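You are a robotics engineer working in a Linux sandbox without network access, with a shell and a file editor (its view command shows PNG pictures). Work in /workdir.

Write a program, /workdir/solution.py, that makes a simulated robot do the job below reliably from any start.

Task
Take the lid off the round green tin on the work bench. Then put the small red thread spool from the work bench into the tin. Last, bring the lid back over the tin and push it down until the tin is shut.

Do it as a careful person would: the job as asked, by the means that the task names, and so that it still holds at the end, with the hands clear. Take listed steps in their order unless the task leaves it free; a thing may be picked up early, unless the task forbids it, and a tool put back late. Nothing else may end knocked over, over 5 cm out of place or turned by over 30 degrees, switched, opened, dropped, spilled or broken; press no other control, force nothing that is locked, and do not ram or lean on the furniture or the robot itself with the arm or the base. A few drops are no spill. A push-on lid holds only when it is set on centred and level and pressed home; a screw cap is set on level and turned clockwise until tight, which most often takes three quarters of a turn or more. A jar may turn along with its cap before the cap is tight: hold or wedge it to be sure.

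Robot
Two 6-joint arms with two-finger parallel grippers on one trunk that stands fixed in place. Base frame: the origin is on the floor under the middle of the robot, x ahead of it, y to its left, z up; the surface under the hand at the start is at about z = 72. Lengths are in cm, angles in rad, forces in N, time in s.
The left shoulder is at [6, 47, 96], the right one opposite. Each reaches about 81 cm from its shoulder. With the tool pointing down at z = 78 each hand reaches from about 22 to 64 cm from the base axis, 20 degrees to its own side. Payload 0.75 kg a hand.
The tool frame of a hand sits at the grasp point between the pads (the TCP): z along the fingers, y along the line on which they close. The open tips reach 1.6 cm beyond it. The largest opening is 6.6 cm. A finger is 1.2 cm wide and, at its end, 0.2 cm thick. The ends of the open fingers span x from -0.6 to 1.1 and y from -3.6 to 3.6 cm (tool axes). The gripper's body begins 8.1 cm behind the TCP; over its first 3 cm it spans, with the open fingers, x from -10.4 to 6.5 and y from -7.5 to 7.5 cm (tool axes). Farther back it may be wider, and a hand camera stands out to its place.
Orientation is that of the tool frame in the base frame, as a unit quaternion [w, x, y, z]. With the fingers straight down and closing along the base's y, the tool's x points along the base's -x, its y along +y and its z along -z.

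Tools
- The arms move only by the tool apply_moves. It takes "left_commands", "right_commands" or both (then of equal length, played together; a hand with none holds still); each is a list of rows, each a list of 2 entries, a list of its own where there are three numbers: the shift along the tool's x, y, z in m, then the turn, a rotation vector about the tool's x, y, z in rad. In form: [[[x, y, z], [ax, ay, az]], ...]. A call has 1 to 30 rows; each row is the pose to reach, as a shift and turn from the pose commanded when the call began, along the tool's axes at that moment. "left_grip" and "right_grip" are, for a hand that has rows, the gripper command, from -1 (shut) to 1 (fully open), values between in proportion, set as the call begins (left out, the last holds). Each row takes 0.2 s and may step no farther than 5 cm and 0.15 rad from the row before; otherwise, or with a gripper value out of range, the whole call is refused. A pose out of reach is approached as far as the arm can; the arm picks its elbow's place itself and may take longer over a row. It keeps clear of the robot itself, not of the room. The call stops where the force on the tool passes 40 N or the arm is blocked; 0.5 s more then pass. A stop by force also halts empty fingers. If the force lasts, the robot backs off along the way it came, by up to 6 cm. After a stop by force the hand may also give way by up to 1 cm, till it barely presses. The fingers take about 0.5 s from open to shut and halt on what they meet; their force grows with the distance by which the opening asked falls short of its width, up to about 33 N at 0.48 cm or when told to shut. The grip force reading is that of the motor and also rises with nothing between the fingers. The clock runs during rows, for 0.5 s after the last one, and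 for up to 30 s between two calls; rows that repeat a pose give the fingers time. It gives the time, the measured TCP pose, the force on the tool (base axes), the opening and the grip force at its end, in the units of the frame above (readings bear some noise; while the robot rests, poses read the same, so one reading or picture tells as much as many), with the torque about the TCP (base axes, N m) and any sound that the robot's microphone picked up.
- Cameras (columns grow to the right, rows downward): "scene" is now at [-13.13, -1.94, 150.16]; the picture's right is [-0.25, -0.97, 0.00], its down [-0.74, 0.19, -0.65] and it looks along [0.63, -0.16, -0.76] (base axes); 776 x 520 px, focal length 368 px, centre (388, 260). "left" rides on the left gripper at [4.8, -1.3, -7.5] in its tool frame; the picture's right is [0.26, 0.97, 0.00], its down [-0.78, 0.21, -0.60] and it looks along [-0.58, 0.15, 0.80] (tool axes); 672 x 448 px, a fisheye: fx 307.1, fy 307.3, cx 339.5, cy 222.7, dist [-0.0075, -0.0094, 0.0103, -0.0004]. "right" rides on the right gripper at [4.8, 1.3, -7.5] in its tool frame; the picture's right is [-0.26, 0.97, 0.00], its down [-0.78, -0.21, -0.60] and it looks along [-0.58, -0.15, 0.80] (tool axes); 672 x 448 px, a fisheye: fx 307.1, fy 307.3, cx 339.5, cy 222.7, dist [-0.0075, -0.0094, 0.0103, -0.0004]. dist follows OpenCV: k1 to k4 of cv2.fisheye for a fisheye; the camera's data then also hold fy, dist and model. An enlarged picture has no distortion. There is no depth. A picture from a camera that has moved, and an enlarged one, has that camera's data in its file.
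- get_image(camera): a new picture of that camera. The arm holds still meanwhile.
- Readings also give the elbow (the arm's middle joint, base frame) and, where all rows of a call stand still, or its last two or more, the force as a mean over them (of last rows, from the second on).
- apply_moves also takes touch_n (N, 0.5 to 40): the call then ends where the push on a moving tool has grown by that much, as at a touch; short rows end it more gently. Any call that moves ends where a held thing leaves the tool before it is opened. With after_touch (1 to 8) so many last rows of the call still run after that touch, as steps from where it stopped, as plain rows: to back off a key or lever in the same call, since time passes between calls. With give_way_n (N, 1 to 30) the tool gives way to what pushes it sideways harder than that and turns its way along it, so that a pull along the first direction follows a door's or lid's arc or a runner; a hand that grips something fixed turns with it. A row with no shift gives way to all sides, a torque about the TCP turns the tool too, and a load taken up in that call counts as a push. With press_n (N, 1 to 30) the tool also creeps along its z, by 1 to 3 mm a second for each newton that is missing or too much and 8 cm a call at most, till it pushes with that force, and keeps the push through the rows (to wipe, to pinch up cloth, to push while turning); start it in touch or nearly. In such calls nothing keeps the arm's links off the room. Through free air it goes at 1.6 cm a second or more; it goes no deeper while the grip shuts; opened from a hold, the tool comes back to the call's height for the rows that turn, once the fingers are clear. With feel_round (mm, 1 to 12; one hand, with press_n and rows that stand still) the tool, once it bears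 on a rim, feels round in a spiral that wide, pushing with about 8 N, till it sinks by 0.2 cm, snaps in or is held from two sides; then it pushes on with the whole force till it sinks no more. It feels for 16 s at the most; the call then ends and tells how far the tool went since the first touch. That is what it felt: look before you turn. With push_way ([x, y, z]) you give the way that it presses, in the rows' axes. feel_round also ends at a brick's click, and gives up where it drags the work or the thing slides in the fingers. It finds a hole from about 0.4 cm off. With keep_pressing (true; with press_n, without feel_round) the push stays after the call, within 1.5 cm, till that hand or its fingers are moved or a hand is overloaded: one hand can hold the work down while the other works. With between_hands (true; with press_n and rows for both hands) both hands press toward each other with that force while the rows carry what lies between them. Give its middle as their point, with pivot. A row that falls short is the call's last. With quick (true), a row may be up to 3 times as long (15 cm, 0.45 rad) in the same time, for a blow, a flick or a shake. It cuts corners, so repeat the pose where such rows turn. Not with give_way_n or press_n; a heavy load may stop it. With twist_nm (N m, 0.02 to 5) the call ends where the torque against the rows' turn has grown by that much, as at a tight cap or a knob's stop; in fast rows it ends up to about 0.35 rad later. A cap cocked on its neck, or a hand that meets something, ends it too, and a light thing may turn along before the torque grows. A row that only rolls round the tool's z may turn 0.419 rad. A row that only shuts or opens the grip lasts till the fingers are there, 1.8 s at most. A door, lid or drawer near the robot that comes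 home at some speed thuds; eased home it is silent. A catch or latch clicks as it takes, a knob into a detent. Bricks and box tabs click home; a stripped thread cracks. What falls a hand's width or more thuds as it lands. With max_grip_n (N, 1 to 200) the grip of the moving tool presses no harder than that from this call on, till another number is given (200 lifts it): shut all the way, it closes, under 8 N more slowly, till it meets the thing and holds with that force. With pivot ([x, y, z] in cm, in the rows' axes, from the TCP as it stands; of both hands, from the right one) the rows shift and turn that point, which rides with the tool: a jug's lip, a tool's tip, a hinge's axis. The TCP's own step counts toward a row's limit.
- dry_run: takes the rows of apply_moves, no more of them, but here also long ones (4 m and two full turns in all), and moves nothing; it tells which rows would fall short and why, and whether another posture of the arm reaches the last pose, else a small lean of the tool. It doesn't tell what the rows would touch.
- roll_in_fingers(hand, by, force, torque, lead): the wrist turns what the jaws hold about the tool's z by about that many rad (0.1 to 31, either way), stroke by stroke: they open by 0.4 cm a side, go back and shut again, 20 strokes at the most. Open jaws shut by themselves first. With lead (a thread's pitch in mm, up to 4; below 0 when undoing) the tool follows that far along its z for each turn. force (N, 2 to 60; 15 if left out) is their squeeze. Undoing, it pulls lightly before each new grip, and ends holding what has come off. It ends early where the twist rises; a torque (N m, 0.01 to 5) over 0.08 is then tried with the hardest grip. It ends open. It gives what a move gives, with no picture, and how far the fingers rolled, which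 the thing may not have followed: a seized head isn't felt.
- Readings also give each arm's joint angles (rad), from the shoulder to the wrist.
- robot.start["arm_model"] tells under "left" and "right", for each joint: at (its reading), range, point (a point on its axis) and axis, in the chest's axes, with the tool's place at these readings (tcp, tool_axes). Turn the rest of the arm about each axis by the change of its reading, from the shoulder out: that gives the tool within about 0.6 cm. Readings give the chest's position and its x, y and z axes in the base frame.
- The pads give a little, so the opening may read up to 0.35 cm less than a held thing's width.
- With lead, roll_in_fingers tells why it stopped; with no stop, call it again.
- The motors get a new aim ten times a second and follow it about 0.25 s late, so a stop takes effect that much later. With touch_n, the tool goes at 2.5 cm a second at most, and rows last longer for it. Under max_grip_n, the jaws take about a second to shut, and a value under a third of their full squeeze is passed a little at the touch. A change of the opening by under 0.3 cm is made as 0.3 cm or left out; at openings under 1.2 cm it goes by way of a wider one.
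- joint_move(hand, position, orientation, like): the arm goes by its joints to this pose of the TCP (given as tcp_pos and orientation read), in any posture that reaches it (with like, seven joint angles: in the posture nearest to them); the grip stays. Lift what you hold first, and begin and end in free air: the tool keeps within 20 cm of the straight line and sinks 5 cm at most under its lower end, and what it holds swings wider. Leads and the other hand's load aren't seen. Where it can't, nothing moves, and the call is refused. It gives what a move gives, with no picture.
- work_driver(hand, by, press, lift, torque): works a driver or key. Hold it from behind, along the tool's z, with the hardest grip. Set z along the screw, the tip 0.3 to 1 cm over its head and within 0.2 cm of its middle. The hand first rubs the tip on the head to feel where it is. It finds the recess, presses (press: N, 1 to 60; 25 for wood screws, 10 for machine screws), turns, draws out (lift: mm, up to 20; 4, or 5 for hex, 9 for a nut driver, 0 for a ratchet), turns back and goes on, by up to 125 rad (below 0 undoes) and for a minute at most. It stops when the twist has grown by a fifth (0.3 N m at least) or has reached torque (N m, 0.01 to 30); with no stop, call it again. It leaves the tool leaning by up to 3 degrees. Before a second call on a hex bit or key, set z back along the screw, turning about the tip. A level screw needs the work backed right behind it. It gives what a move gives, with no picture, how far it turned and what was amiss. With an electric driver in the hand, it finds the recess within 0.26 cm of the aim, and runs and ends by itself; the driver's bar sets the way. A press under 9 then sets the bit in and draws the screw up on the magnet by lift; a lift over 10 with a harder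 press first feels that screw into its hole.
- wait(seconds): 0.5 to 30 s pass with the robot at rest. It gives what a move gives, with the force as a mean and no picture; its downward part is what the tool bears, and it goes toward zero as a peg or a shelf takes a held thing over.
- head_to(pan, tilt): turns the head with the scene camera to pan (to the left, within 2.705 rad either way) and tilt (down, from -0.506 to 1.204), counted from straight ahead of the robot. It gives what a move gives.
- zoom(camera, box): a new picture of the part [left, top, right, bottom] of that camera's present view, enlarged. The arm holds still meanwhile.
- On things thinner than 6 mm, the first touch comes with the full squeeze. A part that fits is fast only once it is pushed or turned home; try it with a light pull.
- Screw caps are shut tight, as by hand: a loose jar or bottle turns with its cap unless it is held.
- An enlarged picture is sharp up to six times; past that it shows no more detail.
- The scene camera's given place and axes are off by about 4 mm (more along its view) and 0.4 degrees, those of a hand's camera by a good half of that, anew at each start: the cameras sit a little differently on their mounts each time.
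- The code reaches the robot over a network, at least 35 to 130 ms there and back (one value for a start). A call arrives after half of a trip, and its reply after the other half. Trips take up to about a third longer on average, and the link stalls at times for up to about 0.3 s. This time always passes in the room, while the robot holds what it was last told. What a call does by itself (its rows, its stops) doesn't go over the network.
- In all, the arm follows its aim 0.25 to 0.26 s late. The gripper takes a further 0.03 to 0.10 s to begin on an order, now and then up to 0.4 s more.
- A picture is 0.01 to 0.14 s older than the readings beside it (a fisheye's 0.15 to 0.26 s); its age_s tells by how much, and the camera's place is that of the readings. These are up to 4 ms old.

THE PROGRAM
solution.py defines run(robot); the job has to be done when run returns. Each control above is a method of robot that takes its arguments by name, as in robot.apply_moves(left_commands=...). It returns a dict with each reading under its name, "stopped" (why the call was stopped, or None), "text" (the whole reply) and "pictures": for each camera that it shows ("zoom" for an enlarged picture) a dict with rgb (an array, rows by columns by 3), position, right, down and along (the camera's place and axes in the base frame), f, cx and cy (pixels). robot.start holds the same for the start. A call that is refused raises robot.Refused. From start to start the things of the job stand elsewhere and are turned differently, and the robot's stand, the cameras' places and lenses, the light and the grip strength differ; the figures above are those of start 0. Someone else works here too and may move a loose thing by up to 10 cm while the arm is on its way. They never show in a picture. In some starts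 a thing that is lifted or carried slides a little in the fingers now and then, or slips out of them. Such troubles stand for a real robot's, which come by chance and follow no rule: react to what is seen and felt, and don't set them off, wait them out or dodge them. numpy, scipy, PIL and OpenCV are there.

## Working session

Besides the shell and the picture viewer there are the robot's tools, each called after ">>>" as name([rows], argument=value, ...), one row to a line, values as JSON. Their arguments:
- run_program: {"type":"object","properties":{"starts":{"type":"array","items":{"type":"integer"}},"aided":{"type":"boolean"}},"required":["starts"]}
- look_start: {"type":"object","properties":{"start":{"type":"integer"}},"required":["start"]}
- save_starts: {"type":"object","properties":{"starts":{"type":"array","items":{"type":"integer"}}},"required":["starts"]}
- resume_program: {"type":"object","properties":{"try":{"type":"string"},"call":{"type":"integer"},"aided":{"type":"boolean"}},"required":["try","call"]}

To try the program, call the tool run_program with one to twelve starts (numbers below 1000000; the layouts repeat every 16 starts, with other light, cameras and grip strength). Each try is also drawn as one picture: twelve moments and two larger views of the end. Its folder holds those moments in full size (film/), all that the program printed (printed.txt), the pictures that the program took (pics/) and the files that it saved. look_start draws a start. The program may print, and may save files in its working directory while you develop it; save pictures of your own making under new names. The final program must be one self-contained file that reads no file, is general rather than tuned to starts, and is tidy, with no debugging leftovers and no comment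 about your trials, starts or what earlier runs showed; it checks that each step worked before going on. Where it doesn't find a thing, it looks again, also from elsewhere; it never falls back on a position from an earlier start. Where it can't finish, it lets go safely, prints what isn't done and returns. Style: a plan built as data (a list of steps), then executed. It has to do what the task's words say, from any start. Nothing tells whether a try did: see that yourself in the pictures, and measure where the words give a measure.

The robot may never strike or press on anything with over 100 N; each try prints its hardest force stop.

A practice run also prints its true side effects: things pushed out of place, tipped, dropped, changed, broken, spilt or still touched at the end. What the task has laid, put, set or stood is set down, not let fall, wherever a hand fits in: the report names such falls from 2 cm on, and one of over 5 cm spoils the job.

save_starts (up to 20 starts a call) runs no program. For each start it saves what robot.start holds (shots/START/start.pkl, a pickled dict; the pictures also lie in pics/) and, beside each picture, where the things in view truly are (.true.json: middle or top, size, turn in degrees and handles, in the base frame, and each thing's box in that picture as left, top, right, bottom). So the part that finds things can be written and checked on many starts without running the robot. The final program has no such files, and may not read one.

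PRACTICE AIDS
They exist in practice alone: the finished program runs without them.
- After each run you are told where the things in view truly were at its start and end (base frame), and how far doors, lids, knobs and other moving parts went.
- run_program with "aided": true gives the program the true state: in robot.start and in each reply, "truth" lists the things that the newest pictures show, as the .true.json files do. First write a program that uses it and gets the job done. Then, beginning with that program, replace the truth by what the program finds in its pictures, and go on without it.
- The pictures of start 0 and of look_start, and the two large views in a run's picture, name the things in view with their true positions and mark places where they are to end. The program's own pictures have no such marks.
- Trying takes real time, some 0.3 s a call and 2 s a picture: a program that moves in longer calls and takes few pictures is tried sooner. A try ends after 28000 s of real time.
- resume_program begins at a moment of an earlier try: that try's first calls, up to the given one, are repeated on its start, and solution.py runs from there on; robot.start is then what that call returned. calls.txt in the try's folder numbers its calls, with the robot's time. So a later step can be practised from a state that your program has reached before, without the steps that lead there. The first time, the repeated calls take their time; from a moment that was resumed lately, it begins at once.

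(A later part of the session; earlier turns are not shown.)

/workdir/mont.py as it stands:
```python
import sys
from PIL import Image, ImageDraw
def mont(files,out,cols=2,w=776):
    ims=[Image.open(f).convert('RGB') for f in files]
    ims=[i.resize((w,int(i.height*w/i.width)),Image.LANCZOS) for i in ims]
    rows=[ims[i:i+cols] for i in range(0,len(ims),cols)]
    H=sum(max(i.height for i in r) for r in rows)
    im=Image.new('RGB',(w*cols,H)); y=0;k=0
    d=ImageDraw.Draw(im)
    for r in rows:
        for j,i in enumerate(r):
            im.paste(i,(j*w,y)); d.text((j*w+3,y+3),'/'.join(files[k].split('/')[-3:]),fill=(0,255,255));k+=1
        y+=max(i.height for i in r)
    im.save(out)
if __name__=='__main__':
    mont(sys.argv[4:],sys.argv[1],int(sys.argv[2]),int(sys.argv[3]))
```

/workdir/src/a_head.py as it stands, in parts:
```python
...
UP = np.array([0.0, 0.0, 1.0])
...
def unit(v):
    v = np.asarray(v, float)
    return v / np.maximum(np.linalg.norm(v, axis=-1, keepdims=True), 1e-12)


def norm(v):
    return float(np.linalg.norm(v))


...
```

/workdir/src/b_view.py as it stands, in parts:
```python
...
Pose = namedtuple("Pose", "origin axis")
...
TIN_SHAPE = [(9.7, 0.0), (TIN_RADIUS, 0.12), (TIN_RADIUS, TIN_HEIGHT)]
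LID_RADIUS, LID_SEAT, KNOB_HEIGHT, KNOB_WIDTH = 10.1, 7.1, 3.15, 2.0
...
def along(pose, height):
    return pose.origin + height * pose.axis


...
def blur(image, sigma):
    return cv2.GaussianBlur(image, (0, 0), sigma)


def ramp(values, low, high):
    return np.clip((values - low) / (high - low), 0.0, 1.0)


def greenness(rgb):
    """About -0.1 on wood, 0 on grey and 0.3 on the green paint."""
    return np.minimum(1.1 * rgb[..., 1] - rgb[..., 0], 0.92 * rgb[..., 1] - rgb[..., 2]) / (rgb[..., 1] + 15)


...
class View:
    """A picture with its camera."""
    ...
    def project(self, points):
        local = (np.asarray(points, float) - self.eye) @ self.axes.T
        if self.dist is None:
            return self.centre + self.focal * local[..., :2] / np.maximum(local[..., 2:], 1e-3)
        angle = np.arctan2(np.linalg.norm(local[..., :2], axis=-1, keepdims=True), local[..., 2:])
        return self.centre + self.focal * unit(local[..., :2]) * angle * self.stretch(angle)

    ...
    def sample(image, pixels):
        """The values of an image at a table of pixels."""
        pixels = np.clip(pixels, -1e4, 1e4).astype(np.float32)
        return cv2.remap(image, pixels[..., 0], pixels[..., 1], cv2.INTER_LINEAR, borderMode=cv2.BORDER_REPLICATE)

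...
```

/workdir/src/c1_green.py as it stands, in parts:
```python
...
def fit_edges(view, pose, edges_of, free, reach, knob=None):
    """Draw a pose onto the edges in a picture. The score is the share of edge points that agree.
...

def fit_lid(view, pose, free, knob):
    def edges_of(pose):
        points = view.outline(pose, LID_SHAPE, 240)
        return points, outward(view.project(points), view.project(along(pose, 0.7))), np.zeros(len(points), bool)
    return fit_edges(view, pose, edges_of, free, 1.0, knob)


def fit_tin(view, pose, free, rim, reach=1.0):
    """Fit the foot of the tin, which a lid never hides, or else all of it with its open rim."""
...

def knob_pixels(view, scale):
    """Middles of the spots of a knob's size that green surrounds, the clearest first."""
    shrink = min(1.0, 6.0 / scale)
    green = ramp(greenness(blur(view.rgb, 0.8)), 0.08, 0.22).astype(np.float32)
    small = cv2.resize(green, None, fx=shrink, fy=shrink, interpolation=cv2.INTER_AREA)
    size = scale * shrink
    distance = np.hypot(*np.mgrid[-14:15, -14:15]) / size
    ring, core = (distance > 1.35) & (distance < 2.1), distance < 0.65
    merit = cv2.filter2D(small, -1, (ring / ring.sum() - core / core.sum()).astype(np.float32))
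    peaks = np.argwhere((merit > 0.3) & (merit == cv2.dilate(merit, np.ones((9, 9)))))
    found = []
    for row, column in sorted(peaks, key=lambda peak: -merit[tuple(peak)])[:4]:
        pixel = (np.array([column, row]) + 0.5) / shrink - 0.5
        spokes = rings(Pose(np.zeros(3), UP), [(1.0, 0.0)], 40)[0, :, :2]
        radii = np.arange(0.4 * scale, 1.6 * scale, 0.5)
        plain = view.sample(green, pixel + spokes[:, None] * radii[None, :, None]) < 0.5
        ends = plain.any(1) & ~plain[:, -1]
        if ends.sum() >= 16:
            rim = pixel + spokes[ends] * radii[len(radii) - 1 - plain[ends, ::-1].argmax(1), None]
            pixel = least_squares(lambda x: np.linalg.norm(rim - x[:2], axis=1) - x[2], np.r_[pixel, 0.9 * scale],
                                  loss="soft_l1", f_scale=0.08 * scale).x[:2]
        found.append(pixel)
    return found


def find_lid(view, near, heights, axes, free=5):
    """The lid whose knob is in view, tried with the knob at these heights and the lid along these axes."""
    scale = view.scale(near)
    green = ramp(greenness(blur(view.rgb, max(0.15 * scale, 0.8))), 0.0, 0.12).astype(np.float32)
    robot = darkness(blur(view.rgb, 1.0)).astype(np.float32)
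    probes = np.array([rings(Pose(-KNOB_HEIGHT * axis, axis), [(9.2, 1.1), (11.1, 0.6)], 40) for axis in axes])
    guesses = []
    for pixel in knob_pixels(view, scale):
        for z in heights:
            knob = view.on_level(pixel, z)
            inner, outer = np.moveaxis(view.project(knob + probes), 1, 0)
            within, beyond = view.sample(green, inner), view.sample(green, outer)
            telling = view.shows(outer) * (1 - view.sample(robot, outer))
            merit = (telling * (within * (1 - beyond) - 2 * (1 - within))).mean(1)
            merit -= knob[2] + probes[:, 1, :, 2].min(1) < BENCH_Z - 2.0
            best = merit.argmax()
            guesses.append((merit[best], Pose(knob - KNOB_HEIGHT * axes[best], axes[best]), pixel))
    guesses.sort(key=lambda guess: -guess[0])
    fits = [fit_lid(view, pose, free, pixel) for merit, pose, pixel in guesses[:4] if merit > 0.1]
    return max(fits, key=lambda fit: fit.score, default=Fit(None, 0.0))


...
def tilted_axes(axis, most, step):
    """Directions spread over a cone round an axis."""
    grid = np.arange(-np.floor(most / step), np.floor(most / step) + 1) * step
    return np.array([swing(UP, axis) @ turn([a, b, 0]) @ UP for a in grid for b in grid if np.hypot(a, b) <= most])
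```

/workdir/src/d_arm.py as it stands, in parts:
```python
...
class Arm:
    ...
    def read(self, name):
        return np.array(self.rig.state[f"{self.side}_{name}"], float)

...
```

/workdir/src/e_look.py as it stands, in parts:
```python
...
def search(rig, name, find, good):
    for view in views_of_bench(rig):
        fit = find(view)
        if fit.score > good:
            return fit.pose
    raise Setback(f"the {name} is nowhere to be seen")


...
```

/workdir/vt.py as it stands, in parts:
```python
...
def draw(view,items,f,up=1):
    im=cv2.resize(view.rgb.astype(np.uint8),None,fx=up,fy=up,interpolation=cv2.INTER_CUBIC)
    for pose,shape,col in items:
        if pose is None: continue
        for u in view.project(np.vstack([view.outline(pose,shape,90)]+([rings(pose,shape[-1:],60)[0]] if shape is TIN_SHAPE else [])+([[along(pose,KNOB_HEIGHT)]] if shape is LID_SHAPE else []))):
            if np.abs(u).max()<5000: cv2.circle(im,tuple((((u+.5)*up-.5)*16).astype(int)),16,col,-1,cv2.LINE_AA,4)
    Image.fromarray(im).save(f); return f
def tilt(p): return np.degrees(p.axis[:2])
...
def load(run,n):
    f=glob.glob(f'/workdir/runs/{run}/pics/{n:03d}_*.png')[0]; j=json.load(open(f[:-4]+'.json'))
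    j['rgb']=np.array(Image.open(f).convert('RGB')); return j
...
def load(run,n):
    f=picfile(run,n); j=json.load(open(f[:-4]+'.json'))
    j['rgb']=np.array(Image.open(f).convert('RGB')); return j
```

View /tmp/m.png

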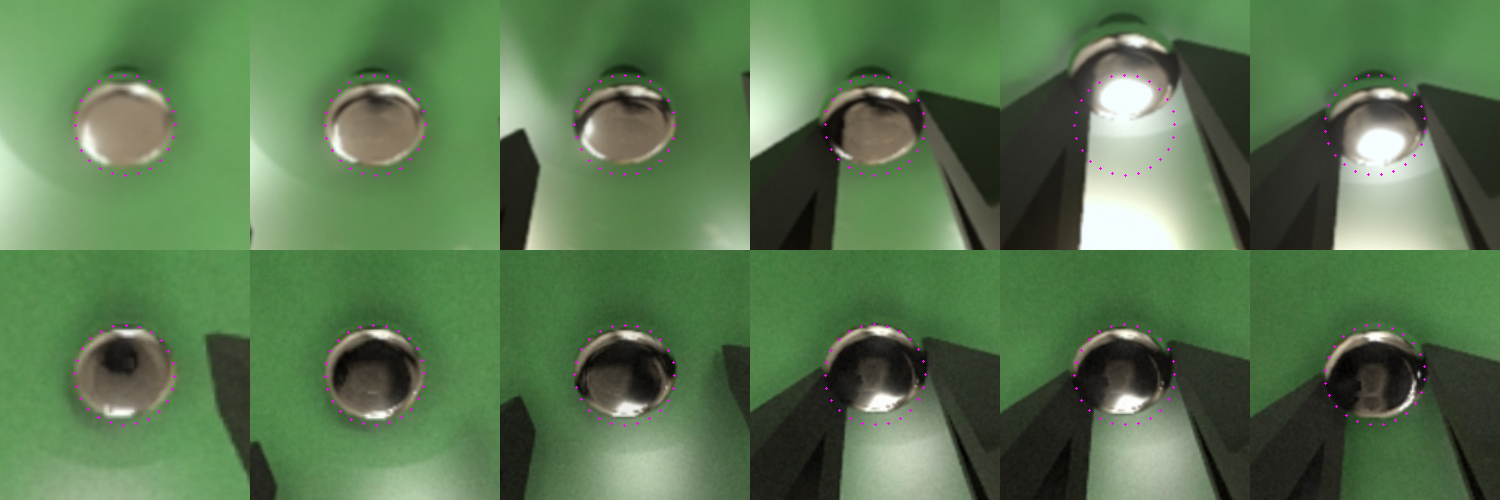

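```bash
cd /workdir && python3 - <<'E'
p='src/c1_green.py'; s=open(p).read()
old=s[s.index('def knob_pixels('):s.index('def find_lid(')]
new='''def knob_pixels(view, scale):
    """Pixels in spots of a knob's size that green surrounds at least in part, the clearest first."""
    shrink = min(1.0, 8.0 / scale)
    green = ramp(greenness(blur(view.rgb, 0.8)), 0.08, 0.22).astype(np.float32)
    small = cv2.resize(green, None, fx=shrink, fy=shrink, interpolation=cv2.INTER_AREA)
    distance = np.hypot(*np.mgrid[-13:14, -13:14]) / (scale * shrink)
    ring, core = (distance > 1.0) & (distance < 1.5), distance < 0.8
    merit = cv2.filter2D(small, -1, (ring / ring.sum() - 1.5 * core / core.sum()).astype(np.float32))
    peaks = np.argwhere((merit > 0.22) & (merit == cv2.dilate(merit, np.ones((9, 9)))))
    return [(peak[::-1] + 0.5) / shrink - 0.5 for peak in sorted(peaks, key=lambda peak: -merit[tuple(peak)])[:6]]


def knob_middle(view, lid):
    """The pixel of the knob's middle, going mainly by its near edge: fingers and glare often hide the rest."""
    knob = along(lid, KNOB_HEIGHT)
    sight = unit(view.eye - knob)
    near = unit(sight * (sight @ lid.axis) - lid.axis + 1e-3 * view.axes[1])
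    angles = np.linspace(0, 2 * np.pi, 48, endpoint=False)
    spokes = np.outer(np.cos(angles), near) + np.outer(np.sin(angles), np.cross(sight, near))
    radii = np.arange(0.4, 1.6, 0.02)
    plain = greenness(view.sample(blur(view.rgb, 0.8), view.project(knob + spokes[:, None] * radii[:, None]))) < 0.15
    ends = plain.any(1) & ~plain[:, -1]
    if ends.sum() < 8:
        return view.project(knob)
    edge = radii[len(radii) - 1 - plain[ends, ::-1].argmax(1), None] * np.column_stack([np.cos(angles), np.sin(angles)])[ends]
    half_axes = 0.97 * np.array([np.sqrt(0.3 + 0.7 * (sight @ lid.axis) ** 2), 1.0])
    weight = np.where(np.cos(angles[ends]) > -0.1, 1.0, 0.3)
    x = least_squares(lambda x: weight * (np.linalg.norm((edge - x) / half_axes, axis=1) - 1), np.zeros(2),
                      loss="cauchy", f_scale=0.06).x
    return view.project(knob + x[0] * near + x[1] * np.cross(sight, near))


'''
s=s.replace(old,new)
s=s.replace("guesses.append((merit[best], Pose(knob - KNOB_HEIGHT * axes[best], axes[best]), pixel))","guesses.append((merit[best], Pose(knob - KNOB_HEIGHT * axes[best], axes[best])))")
s=s.replace("fits = [fit_lid(view, pose, free, pixel) for merit, pose, pixel in guesses[:4] if merit > 0.1]","fits = [fit_lid(view, pose, free) for merit, pose in guesses[:4] if merit > 0.05]")
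s=s.replace("def fit_lid(view, pose, free, knob):","def fit_lid(view, pose, free):")
s=s.replace("return fit_edges(view, pose, edges_of, free, 1.0, knob)","return fit_edges(view, pose, edges_of, free, 1.0, knob_middle(view, pose))")
open(p,'w').write(s)
E
cat >> vt.py <<'E'
import re
def logged(run,what):
    """(call number, previous arm line, result line) for each vision result in printed.txt"""
    pics=[int(l.split()[0]) for l in open(f'/workdir/runs/{run}/calls.txt') if 'get_image' in l]
    out=[]; last=None; used=set()
    for l in open(f'/workdir/runs/{run}/printed.txt'):
        m=re.match(r'\s+(\d+) (move|nudge|grip|relax)',l)
        if m: last=(int(m.group(1)),l)
        elif l.startswith('  * ') and what in l and 'hand' in l and last and last[0]+1 in pics and last[0] not in used:
            used.add(last[0]); out.append((last[0]+1,last[1],l))
    return out
def vec(l,key): return np.array(re.search(re.escape(key)+r'\[([^\]]*)\]',l).group(1).split(),float)
E
cat > t8.py <<'E'
from vt import *
for run in sys.argv[1:]:
  for n,prev,res in logged(run,'_lid'):
    v=View(load(run,n)); T=vec(prev,' L'); t0=time.time()
    L=find_lid(v,T+[0,0,3.4],T[2]+3.4+np.arange(-1.5,1.6,0.75),tilted_axes(UP,0.15,0.07))
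    loc=v.axes@(along(L.pose,KNOB_HEIGHT)-v.eye) if L.pose else None
    print(run,n,res.split()[3],'->',round(L.score,2),L.pose and (L.pose.origin-T,tilt(L.pose)),prev.split(' L[')[1].split('/')[1][:2],'cam',loc,L.pose and np.degrees(v.axes@L.pose.axis)[:2],'o',prev.split(' o ')[1][:4],round(time.time()-t0,1))
E
python3 t8.py 010_start0 010_start1 | sed 's/array//g'
```

```text
010_start0 10 0.49 -> 0.5 (([-0.04, -0.66,  0.37]), ([ 2.1 , -0.05])) 0  cam [-0.58 -4.54 15.45] [ 1.16 43.49] o 4.59 0.4
010_start0 12 0.42 -> 0.43 (([ 0.1 , -0.54,  0.45]), ([ 2.23, -0.16])) 0  cam [-0.16 -2.9  11.23] [ 3.1 43. ] o 4.59 0.5
010_start0 14 0.4 -> 0.41 (([ 0.21, -0.47,  0.46]), ([ 2.61, -0.07])) 0  cam [-0.44 -1.42  9.42] [ 3.25 43.23] o 4.59 0.5
010_start0 17 0.33 -> 0.33 (([ 0.24, -0.5 ,  0.57]), ([2.48, 0.05])) 0  cam [-0.3  -1.35  9.05] [ 2.77 43.44] o 1.98 0.5
010_start0 21 0.35 -> 0.36 (([ 0.26, -0.56,  0.68]), ([3.25, 1.07])) 1  cam [-0.3  -1.36  9.04] [ 2.7  43.23] o 1.98 0.5
010_start0 24 0.15 -> 0.27 (([ 0.02, -0.31,  0.43]), ([ 2.23, -1.49])) 1  cam [-0.27 -1.34  9.05] [ 2.8 43.3] o 1.98 0.3
010_start0 39 0.5 -> 0.5 (([ 0.07, -0.62,  0.39]), ([ 2.25, -0.05])) 0  cam [-0.14 -4.43 15.56] [ 0.9  43.61] o 4.55 0.4
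010_start0 41 0.4 -> 0.41 (([ 0.21, -0.49,  0.54]), ([ 2.53, -0.17])) 0  cam [ 0.08 -2.78 11.1 ] [ 3.04 43.09] o 4.55 0.6
010_start0 43 0.39 -> 0.4 (([ 0.32, -0.4 ,  0.55]), ([ 2.35, -0.43])) 0  cam [-0.42 -1.47  9.45] [ 3.08 43.02] o 4.55 0.5
010_start0 46 0.35 -> 0.34 (([ 0.25, -0.53,  0.56]), ([2.49, 0.05])) 0  cam [-0.31 -1.4   9.09] [ 2.79 43.37] o 1.98 0.5
010_start0 49 0.35 -> 0.36 (([ 0.13, -0.61,  0.54]), ([2.54, 0.69])) 1  cam [-0.27 -1.48  9.02] [ 2.87 42.85] o 1.98 0.5
010_start0 52 0.15 -> 0.27 (([-0.01, -0.36,  0.44]), ([ 1.18, -2.46])) 2  cam [-0.3  -1.56  8.94] [ 2.71 42.52] o 1.98 0.3
010_start0 67 0.5 -> 0.5 (([ 0.02, -0.61,  0.36]), ([2.12, 0.  ])) 0  cam [-0.16 -4.41 15.67] [ 0.7  43.71] o 4.55 0.4
010_start0 69 0.41 -> 0.41 (([ 0.16, -0.48,  0.49]), ([ 2.43, -0.19])) 0  cam [-0.02 -2.8  11.27] [ 2.71 43.33] o 4.55 0.4
010_start0 71 0.4 -> 0.4 (([ 0.21, -0.5 ,  0.5 ]), ([ 2.58, -0.08])) 0  cam [-0.35 -1.37  9.37] [ 3.04 43.4 ] o 4.55 0.5
010_start0 73 0.36 -> 0.37 (([ 0.24, -0.53,  0.54]), ([ 2.48, -0.  ])) 0  cam [-0.28 -1.43  9.28] [ 3.15 43.42] o 1.98 0.4
010_start0 76 0.37 -> 0.38 (([ 0.1 , -0.62,  0.58]), ([2.83, 0.66])) 1  cam [-0.24 -1.49  9.23] [ 3.29 43.07] o 1.98 0.5
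010_start0 79 0.0 -> 0.26 (([ 0.11, -0.31,  0.39]), ([ 1.93, -1.81])) 1  cam [-0.27 -1.4   9.3 ] [ 3.11 43.4 ] o 1.98 0.4
010_start0 93 0.5 -> 0.5 (([ 0.16, -0.61,  0.32]), ([2.26, 0.03])) 0  cam [-0.21 -4.29 15.53] [ 1.14 43.93] o 4.55 0.4
010_start0 95 0.4 -> 0.4 (([ 0.23, -0.5 ,  0.53]), ([ 2.46, -0.09])) 0  cam [-0.05 -2.73 11.18] [ 3.11 43.49] o 4.55 0.7
010_start0 97 0.39 -> 0.39 (([ 0.36, -0.35,  0.6 ]), ([ 2.21, -0.56])) 0  cam [-0.36 -1.39  9.39] [ 3.33 43.52] o 4.55 0.7
010_start0 99 0.35 -> 0.35 (([ 0.25, -0.63,  0.56]), ([ 2.22, -0.21])) 0  cam [-0.32 -1.63  9.2 ] [ 3.62 43.7 ] o 2.01 0.7
010_start0 102 0.36 -> 0.37 (([ 0.2 , -0.62,  0.55]), ([3.33, 1.82])) 2  cam [-0.28 -1.58  9.25] [ 3.75 43.86] o 2.01 0.6
010_start0 105 0.17 -> 0.26 (([ 0.01, -0.38,  0.44]), ([ 1.64, -1.67])) 1  cam [-0.28 -1.63  9.2 ] [ 3.76 43.68] o 2.01 0.3
010_start0 119 0.49 -> 0.49 (([ 0.  , -0.77,  0.4 ]), ([5.21, 3.27])) 4  cam [ 0.05 -3.54 15.34] [ 1.49 46.4 ] o 4.62 0.4
010_start0 121 0.42 -> 0.42 (([ 0.1 , -0.56,  0.56]), ([5.36, 3.47])) 4  cam [ 0.13 -2.63 11.34] [ 3.32 43.22] o 4.62 0.4
010_start0 123 0.38 -> 0.4 (([ 0.08, -0.63,  0.62]), ([5.28, 3.32])) 4  cam [-0.33 -1.55  9.19] [ 3.14 43.54] o 4.62 0.6
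010_start0 125 0.35 -> 0.36 (([ 0.07, -0.64,  0.67]), ([5.16, 3.3 ])) 4  cam [-0.32 -1.56  9.11] [ 3.08 43.54] o 2.01 0.5
010_start0 128 0.36 -> 0.35 (([ 0.02, -0.66,  0.68]), ([6.14, 4.26])) 6  cam [-0.33 -1.61  9.07] [ 3.02 43.39] o 2.01 0.5
010_start0 131 0.0 -> 0.24 (([-0.09, -0.26,  0.41]), ([ 3.95, -5.51])) 5  cam [-0.37 -1.76  9.15] [-1.14 43.75] o 1.98 0.3
010_start0 147 0.5 -> 0.51 (([ 0.13, -0.64,  0.38]), ([2.39, 0.09])) 0  cam [-0.17 -4.28 15.73] [ 0.84 44.07] o 4.59 0.5
010_start0 149 0.42 -> 0.41 (([ 0.16, -0.41,  0.47]), ([ 2.45, -0.31])) 0  cam [-0.16 -3.14 11.21] [ 3.31 43.55] o 4.59 0.5
010_start0 151 0.4 -> 0.4 (([ 0.29, -0.48,  0.54]), ([ 2.58, -0.13])) 0  cam [-0.5  -1.53  9.43] [ 3.39 43.51] o 4.59 0.5
010_start0 154 0.35 -> 0.35 (([ 0.17, -0.58,  0.58]), ([ 2.21, -0.28])) 0  cam [-0.3  -1.47  9.18] [ 2.78 43.35] o 2.01 0.6
010_start0 157 0.36 -> 0.36 (([ 0.15, -0.61,  0.57]), ([2.6 , 0.75])) 1  cam [-0.24 -1.48  9.17] [ 2.87 42.96] o 2.01 0.5
010_start0 160 0.28 -> 0.28 (([ 0.13, -0.33,  0.4 ]), ([ 2.03, -1.56])) 1  cam [-0.28 -1.4   9.25] [ 2.66 43.29] o 2.01 0.3
010_start0 199 0.5 -> 0.5 (([-0.02, -0.48,  0.15]), ([ 2.3 , -0.12])) 0  cam [-0.41 -5.32 16.01] [ 1.98 44.23] o 4.62 0.4
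010_start0 201 0.38 -> 0.4 (([ 0.08, -0.39,  0.32]), ([ 2.57, -0.37])) 0  cam [-0.2  -3.03 11.35] [ 3.01 42.84] o 4.62 0.3
010_start0 203 0.29 -> 0.35 (([ 0.25, -0.38,  0.43]), ([ 2.22, -0.25])) 0  cam [-0.12 -1.67  9.32] [ 3.83 42.17] o 4.62 0.2
010_start0 206 0.27 -> 0.33 (([ 0.17, -0.41,  0.41]), ([ 2.18, -0.22])) 0  cam [-0.4  -1.62  8.94] [ 3.47 42.8 ] o 1.98 0.4
010_start0 219 0.49 -> 0.49 (([-0.06, -0.49,  0.11]), ([ 1.93, -0.18])) 0  cam [-0.4  -5.15 15.91] [ 1.67 43.94] o 4.55 0.5
010_start0 221 0.39 -> 0.39 (([ 0.11, -0.38,  0.31]), ([ 2.41, -0.14])) 0  cam [-0.02 -2.95 11.22] [ 3.03 42.73] o 4.55 0.4
010_start0 223 0.36 -> 0.37 (([ 0.17, -0.39,  0.37]), ([ 2.25, -0.13])) 0  cam [-0.28 -1.57  9.37] [ 3.16 42.45] o 4.55 0.3
010_start0 225 0.35 -> 0.34 (([ 0.15, -0.41,  0.42]), ([ 2.18, -0.19])) 0  cam [-0.32 -1.61  9.28] [ 3.4  42.35] o 2.01 0.3
010_start0 228 0.13 -> 0.27 (([-0.08, -0.34,  0.42]), ([ 1.81, -0.07])) 1  cam [-0.32 -1.69  9.2 ] [ 3.35 41.77] o 2.01 0.4
010_start0 241 0.49 -> 0.49 (([-0.08, -0.56,  0.13]), ([ 2.16, -0.18])) 0  cam [-0.48 -4.88 15.9 ] [ 1.77 43.9 ] o 4.62 0.4
010_start0 243 0.4 -> 0.4 (([ 0.1 , -0.36,  0.3 ]), ([ 2.46, -0.23])) 0  cam [-0.14 -2.93 11.43] [ 3.31 42.82] o 4.62 0.3
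010_start0 245 0.35 -> 0.36 (([ 0.12, -0.34,  0.35]), ([ 2.27, -0.17])) 0  cam [-0.3  -1.64  9.38] [ 3.4  42.42] o 4.62 0.3
010_start0 248 0.33 -> 0.33 (([ 0.08, -0.43,  0.4 ]), ([ 1.84, -0.36])) 0  cam [-0.32 -1.48  9.04] [ 3.53 42.14] o 1.98 0.3
010_start0 251 0.0 -> 0.24 (([ 0.09, -0.36,  0.44]), ([2.33, 0.03])) 1  cam [-0.31 -1.41  9.1 ] [ 3.51 42.2 ] o 1.98 0.3
010_start0 266 0.51 -> 0.51 (([-0.09, -0.55,  0.11]), ([ 2.02, -0.2 ])) 0  cam [-0.45 -5.17 15.99] [ 1.78 44.08] o 4.55 0.4
010_start0 268 0.4 -> 0.4 (([ 0.07, -0.45,  0.28]), ([ 2.45, -0.2 ])) 0  cam [-0.19 -2.93 11.3 ] [ 3.24 42.78] o 4.55 0.4
010_start0 270 0.35 -> 0.36 (([ 0.14, -0.41,  0.37]), ([ 2.21, -0.16])) 0  cam [-0.2  -1.67  9.32] [ 3.36 42.45] o 4.55 0.2
010_start0 273 0.27 -> 0.33 (([ 0.13, -0.42,  0.42]), ([ 2.27, -0.16])) 0  cam [-0.33 -1.51  9.1 ] [ 3.81 42.44] o 2.01 0.3
010_start0 289 0.5 -> 0.5 (([-0.07, -0.52,  0.06]), ([ 1.94, -0.2 ])) 0  cam [-0.45 -5.23 15.9 ] [ 1.64 44.13] o 4.62 0.4
010_start0 291 0.4 -> 0.4 (([ 0.15, -0.39,  0.29]), ([ 2.37, -0.18])) 0  cam [-0.08 -2.89 11.31] [ 2.97 42.86] o 4.62 0.3
010_start0 293 0.36 -> 0.37 (([ 0.24, -0.35,  0.33]), ([ 2.23, -0.21])) 0  cam [-0.28 -1.56  9.45] [ 3.37 42.45] o 4.62 0.2
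010_start0 296 0.33 -> 0.33 (([ 0.11, -0.3 ,  0.39]), ([1.76, 0.46])) 0  cam [-0.11 -1.32  9.15] [ 4.24 42.1 ] o 1.98 0.3
010_start0 308 0.48 -> 0.48 (([-0.05, -0.55,  0.14]), ([ 2.06, -0.25])) 0  cam [-0.42 -5.29 15.79] [ 1.68 44.02] o 4.59 0.4
010_start0 310 0.39 -> 0.39 (([ 0.19, -0.36,  0.31]), ([ 2.28, -0.24])) 0  cam [-0.03 -3.06 11.27] [ 3.   42.93] o 4.59 0.3
010_start0 312 0.36 -> 0.35 (([ 0.14, -0.39,  0.36]), ([ 2.16, -0.14])) 0  cam [-0.3  -1.69  9.32] [ 3.53 42.53] o 4.59 0.2
010_start0 315 0.33 -> 0.33 (([ 0.05, -0.39,  0.39]), ([ 1.67, -0.4 ])) 0  cam [-0.24 -1.29  9.18] [ 3.58 41.41] o 1.98 0.3
010_start0 318 0.0 -> 0.24 (([ 0.11, -0.35,  0.39]), ([ 2.11, -0.03])) 1  cam [-0.23 -1.19  9.27] [ 3.66 41.83] o 1.98 0.2
010_start1 10 0.6 -> 0.6 (([0.33, 0.63, 0.04]), ([-0.  , -1.01])) 0  cam [ 1.67 -3.36 16.59] [-1.07 33.73] o 4.61 0.3
010_start1 12 0.41 -> 0.41 (([ 0.45,  0.53, -0.07]), ([-0.2 , -1.28])) 0  cam [-0.52 -2.87 11.21] [ 0.41 34.88] o 4.61 0.3
010_start1 14 0.37 -> 0.37 (([ 0.25,  0.18, -0.01]), ([-0.93, -1.65])) 0  cam [-0.23 -1.81  8.88] [ 0.28 34.95] o 4.61 0.3
010_start1 18 0.0 -> 0.33 (([0.48, 0.46, 0.14]), ([ 0.02, -0.64])) 0  cam [-0.3  -1.23  9.12] [ 0.5 35.5] o 1.99 0.2
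010_start1 22 0.32 -> 0.32 (([0.37, 0.35, 0.11]), ([ 0.35, -0.44])) 1  cam [-0.33 -1.34  9.03] [ 0.27 34.79] o 1.99 0.2
010_start1 25 0.31 -> 0.31 (([0.33, 0.04, 0.1 ]), ([ 0.55, -0.35])) 2  cam [-0.38 -1.41  9.  ] [ 0.12 34.72] o 1.99 0.2
```

```bash
cd /workdir && sed -n '/== pick_up_spool/,/== locate_lid/p' runs/010_start0/printed.txt | cut -c1-215 | sed 's/ L\[[^]]*\]\/[0-9]*//'; grep -E "grip l.* o [12]\." runs/010_start1/printed.txt | cut -c1-200; sed -n '/== lay_lid_aside/,/== pick_up_spool/p' runs/010_start1/printed.txt | cut -c1-170
```

```text
== pick_up_spool
  * fit_tin scene 0.83 [38.15  0.94 72.  ] tilt [0. 0.] 0.0s
  * find_spool scene 0.69 [46.69 23.56 74.15] tilt [-0.27 -0.1 ] 0.4s
  way left WayIn(lean=np.float64(0.1), height=3.1, short=np.float64(0.0))
    172 grip l t 240.8 p [ 30.08  38.15 105.14] F [11 -6  6] ld [  0 -17   6  -7  -6  -1] o 5.21  T[38.1  0.7 72. ]/0 S[46.4 23.2 74.1]/0
    173 move l t 243.8 p [42.33 25.88 85.01] e [-0.28 -0.03 -0.64] F [-13   8   2] ld [ 3 12 -7 -7 -7 -2] o 5.21  T[38.1  0.7 72. ]/0 S[46.4 23.2 74.1]/0
  * fit_spool hand 0.72 [46.5  22.94 74.11] tilt [-0.53  2.48] 0.0s
    175 move l t 245.8 p [45.81 23.21 79.44] e [-0.17 -0.04 -0.34] F [-13   8   4] ld [  3  14  -3  -7 -10   4] o 5.21  T[38.1  0.7 72. ]/0 S[46.4 23.2 74.1]/0
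  * fit_spool hand 0.65 [46.45 23.32 74.19] tilt [-0.64  2.69] 0.1s
    177 move l t 247.5 p [46.73 23.13 75.35] e [-0.02 -0.02 -0.09] F [-14   7   7] ld [-5 17 -5 -4 -7 -1] o 5.21  T[38.1  0.7 72. ]/0 S[46.4 23.2 74.1]/0
  * fit_spool hand 0.5 [46.65 23.47 74.12] tilt [-0.59  2.17] 0.1s
    179 nudge l t 248.9 p [47.05 23.2  75.07] e [ 0.08 -0.08 -0.  ] F [-3  1  5] ld [ 0 19  0 -7 -4  0] o 5.21  T[38.1  0.7 72. ]/0 S[46.4 23.2 74.1]/0
    180 grip l t 251.9 p [47.2  23.18 74.97] F [ 7 -3  4] ld [ 0 19  0 -7 -4  0] o 2.15  T[38.1  0.7 72. ]/0 S[46.5 23.3 74.2]/1
== set_spool_in_tin
    181 move l t 254.2 p [46.88 23.24 85.26] e [-0.32  0.06 -0.21] F [ -2   1 -10] ld [  1 -20  -7   1   3  -5] o 2.18  T[38.1  0.7 72. ]/0 S[46.2 23.4 84.4]/1
    182 move l t 256.8 p [33.36  7.89 86.77] e [-0.12  0.26 -0.17] F [-10  16   0] ld [ 3 19 -8  7  5  0] o 2.15  T[38.1  0.7 72. ]/0 S[33.   8.4 85.9]/1
  * fit_tin hand 0.35 [37.97  0.74 72.06] tilt [0. 0.] 0.1s
    184 move l t 259.2 p [37.88  0.77 85.66] e [-0.09  0.03 -0.15] F [-14  23  -2] ld [ 3 15 -2  7  0 -4] o 2.15  T[38.1  0.7 72. ]/0 S[37.5  1.2 84.8]/1
  * fit_tin hand 0.27 [37.6   0.77 72.05] tilt [0. 0.] 0.1s
    186 move l t 260.8 p [37.72  0.57 84.75] e [ 0.12 -0.2  -0.05] F [ 16 -21  -1] ld [  4 -22   8   7  -6   0] o 2.15  T[38.1  0.7 72. ]/0 S[37.3  1.  83.8]/1
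    187 move l t 262.8 p [37.57  0.59 76.52] e [-0.03 -0.18  0.02] F [ 4 -5  4] ld [-2 17  8  5 -8  4] o 2.15  T[38.1  0.7 72. ]/0 S[37.1  1.  75.6]/1
    188 nudge l t 264.1 p [37.75  0.99 75.65] e [ 0.15  0.22 -0.17] F [-10  15   5] ld [ 2 18 -2  2 -6 -2] o 2.15  T[38.1  0.7 72. ]/0 S[37.3  1.4 74.8]/1
    189 nudge l t 265.3 p [37.79  0.73 75.46] e [ 0.19 -0.04  0.51] F [-5  7 11] ld [  3  29   0   7 -10  -2] o 2.15  T[38.1  0.7 72. ]/0 S[37.3  1.1 74.6]/1
    190 relax l t 266.5 p [37.8   0.86 75.47] F [-6  9 -1] ld [ 0  0  0  1 -3  1] o 2.15  T[38.1  0.7 72. ]/0 S[37.3  1.3 74.6]/1
    191 grip l t 268.1 p [37.78  0.89 75.47] F [-7 11 -1] ld [ 0  0  0  1 -3  1] o 4.36  T[38.1  0.7 72. ]/0 S[37.3  1.3 74.5]/0
    192 move l t 270.6 p [37.74  1.13 88.6 ] e [-0.04  0.24 -0.4 ] F [ -1   0 -10] ld [  1 -20  -8   1   8  -5] o 4.36  T[38.1  0.7 72. ]/0 S[37.3  1.3 74.5]/0
    193 move l t 275.0 p [ 29.84  38.31 105.18] e [-0.15  0.3   0.17] F [12 -6  4] ld [ 6 -7 -1 -7 10  7] o 4.36  T[38.1  0.7 72. ]/0 S[37.3  1.3 74.5]/0
== spool_is_in_tin
  * fit_tin scene 0.83 [38.15  0.95 72.  ] tilt [0. 0.] 0.0s
  * find_spool scene 0.62 [37.73  1.49 74.15] tilt [-0.36  0.  ] 0.4s
== -> True
== locate_lid
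    47 grip l t 56.5 p [46.93  9.82 74.53] F [ 2 -2  7] ld [  0  18   4  -5 -10  -2] o 2.06  L[ 40.8  -34.1   72.02]/0 T[ 46.4 -10.5  72. ]/0 S[46.3 10.1 74.1]/1
    68 grip l t 83.4 p [46.32 10.23 74.61] F [ 1  0 -1] ld [  0 -20   0   4   4   0] o 1.99  L[ 40.8  -34.1   72.02]/0 T[ 46.4 -10.5  72. ]/0 S[46.  10.2 74.2]/0
    86 grip l t 106.7 p [46.57 10.07 74.44] F [-5  4  4] ld [ 0 18  0 -2  8  0] o 2.02  L[ 40.8  -34.1   72.02]/0 T[ 46.4 -10.5  72. ]/0 S[46.2 10.2 74.2]/3
    109 grip l t 135.4 p [51.87 15.12 74.6 ] F [-4  3  4] ld [ 0 17  3 -4 -7  0] o 2.09  L[ 40.8  -34.1   72.02]/0 T[ 46.4 -10.5  72. ]/0 S[51.3 15.2 74.2]/0
    129 grip l t 161.9 p [52.01 15.39 74.6 ] F [ 8 -6 -1] ld [  0 -20   0  -1  -7   0] o 2.09  L[ 40.8  -34.1   72.02]/0 T[ 46.4 -10.5  72. ]/0 S[51.5 15.4 74.2]/0
    148 grip l t 186.3 p [51.62 15.48 74.76] F [-2  1  3] ld [ 0 20  0 -1  5  2] o 2.04  L[ 40.8  -34.1   72.02]/0 T[ 46.4 -10.5  72. ]/0 S[51.3 15.4 74.2]/0
== lay_lid_aside
    24 move r t 28.7 p [ 41.79 -33.67  87.26] e [0.39 0.03 0.46] F [15  6 -6] ld [  0 -15   7  -7  -2   7] o 1.99  L[ 40.9  -34.    83.52]/2 T[ 46.4 -10.5  72. ]/0 S[46.2
  * find_lid hand 0.31 [ 41.27 -33.93  83.63] tilt [ 0.73 -0.23] 0.3s
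    26 move r t 31.5 p [ 41.43 -33.47  76.94] e [-0.09  0.27  0.11] F [-1 -1  3] ld [ 2 22  4 -7 -5  5] o 1.99  L[ 40.4  -33.9   73.22]/3 T[ 46.4 -10.5  72. ]/0 S[46.2 10
    27 nudge r t 32.6 p [ 41.55 -33.65  76.29] e [0.03 0.09 0.05] F [-6 -1  4] ld [  2  19   0 -16  -3  13] o 1.99  L[ 40.6  -34.1   72.52]/3 T[ 46.4 -10.5  72. ]/0 S[46.
    28 nudge r t 33.8 p [ 41.72 -33.74  75.79] e [ 0.2 -0.   0.2] F [-1  0  7] ld [ 1 25  0 -6 -3  5] o 1.99  L[ 40.8  -34.1   72.02]/0 T[ 46.4 -10.5  72. ]/0 S[46.2 10.1
    29 nudge r t 35.0 p [ 41.75 -33.76  75.74] e [ 0.23 -0.02  0.65] F [-5 -4 20] ld [  2  35  -2   8 -12   3] o 1.99  L[ 40.8  -34.1   72.02]/0 T[ 46.4 -10.5  72. ]/0 S[
    30 relax r t 36.2 p [ 41.74 -33.76  75.75] F [6 2 0] ld [ 1  1  0 -1 -1  1] o 1.99  L[ 40.8  -34.1   72.02]/0 T[ 46.4 -10.5  72. ]/0 S[46.2 10.1 74.1]/0
    31 grip r t 37.8 p [ 41.75 -33.73  75.75] F [ 7  2 -2] ld [ 1  1  0 -1 -1  1] o 4.58  L[ 40.8  -34.1   72.02]/0 T[ 46.4 -10.5  72. ]/0 S[46.2 10.1 74.1]/0
    32 move r t 40.1 p [ 41.6  -33.74  89.13] e [-0.15 -0.01  0.13] F [ 0  0 -9] ld [  1 -17  -7  -2   4   1] o 4.58  L[ 40.8  -34.1   72.02]/0 T[ 46.4 -10.5  72. ]/0 S[4
    33 move r t 42.7 p [ 29.73 -38.19 105.15] e [-0.27 -0.18  0.15] F [ 0  1 -9] ld [  2 -10  -8  -1  10   6] o 4.58  L[ 40.8  -34.1   72.02]/0 T[ 46.4 -10.5  72. ]/0 S[4
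== tin_is_open
  * find_lid scene 0.94 [ 40.65 -34.87  72.  ] tilt [0. 0.] 0.2s
  * fit_tin scene 0.94 [ 46.28 -11.23  72.  ] tilt [0. 0.] 0.0s
== -> True
== pick_up_spool
```

```bash
cd /workdir && cat > t9.py <<'E'
from vt import *
fs=[]
for run in sys.argv[1:]:
  for n,prev,res in logged(run,'fit_tin'):
    v=View(load(run,n)); T=vec(prev,' T'); t0=time.time()
    out=[]
    for d in ([0,0,0],[1.5,0,0],[-1.5,0,0.5],[0,1.5,-0.5],[0,-1.5,0]):
        f=fit_tin(v,Pose(T+d,UP),3,True,2.0); out.append('%.2f %s'%(f.score,f.pose.origin-T))
    print(run,n,*out,sep=' | ')
    fs.append(draw(v,[(f.pose,TIN_SHAPE,(255,0,255))],f'/tmp/o{len(fs)}.png'))
mont.mont(fs[:4],'/tmp/m.png',2,672)
E
python3 t9.py 010_start0
```

```text
010_start0 | 183 | 0.35 [-0.13  0.04  0.06] | 0.35 [-0.13  0.04  0.06] | 0.35 [-0.13  0.04  0.06] | 0.35 [-0.13  0.04  0.06] | 0.35 [-0.13  0.04  0.06]
010_start0 | 185 | 0.27 [-0.5   0.07  0.05] | 0.28 [-0.49  0.07  0.04] | 0.27 [-0.5   0.07  0.05] | 0.28 [-0.5   0.07  0.04] | 0.28 [-0.5   0.07  0.04]
```

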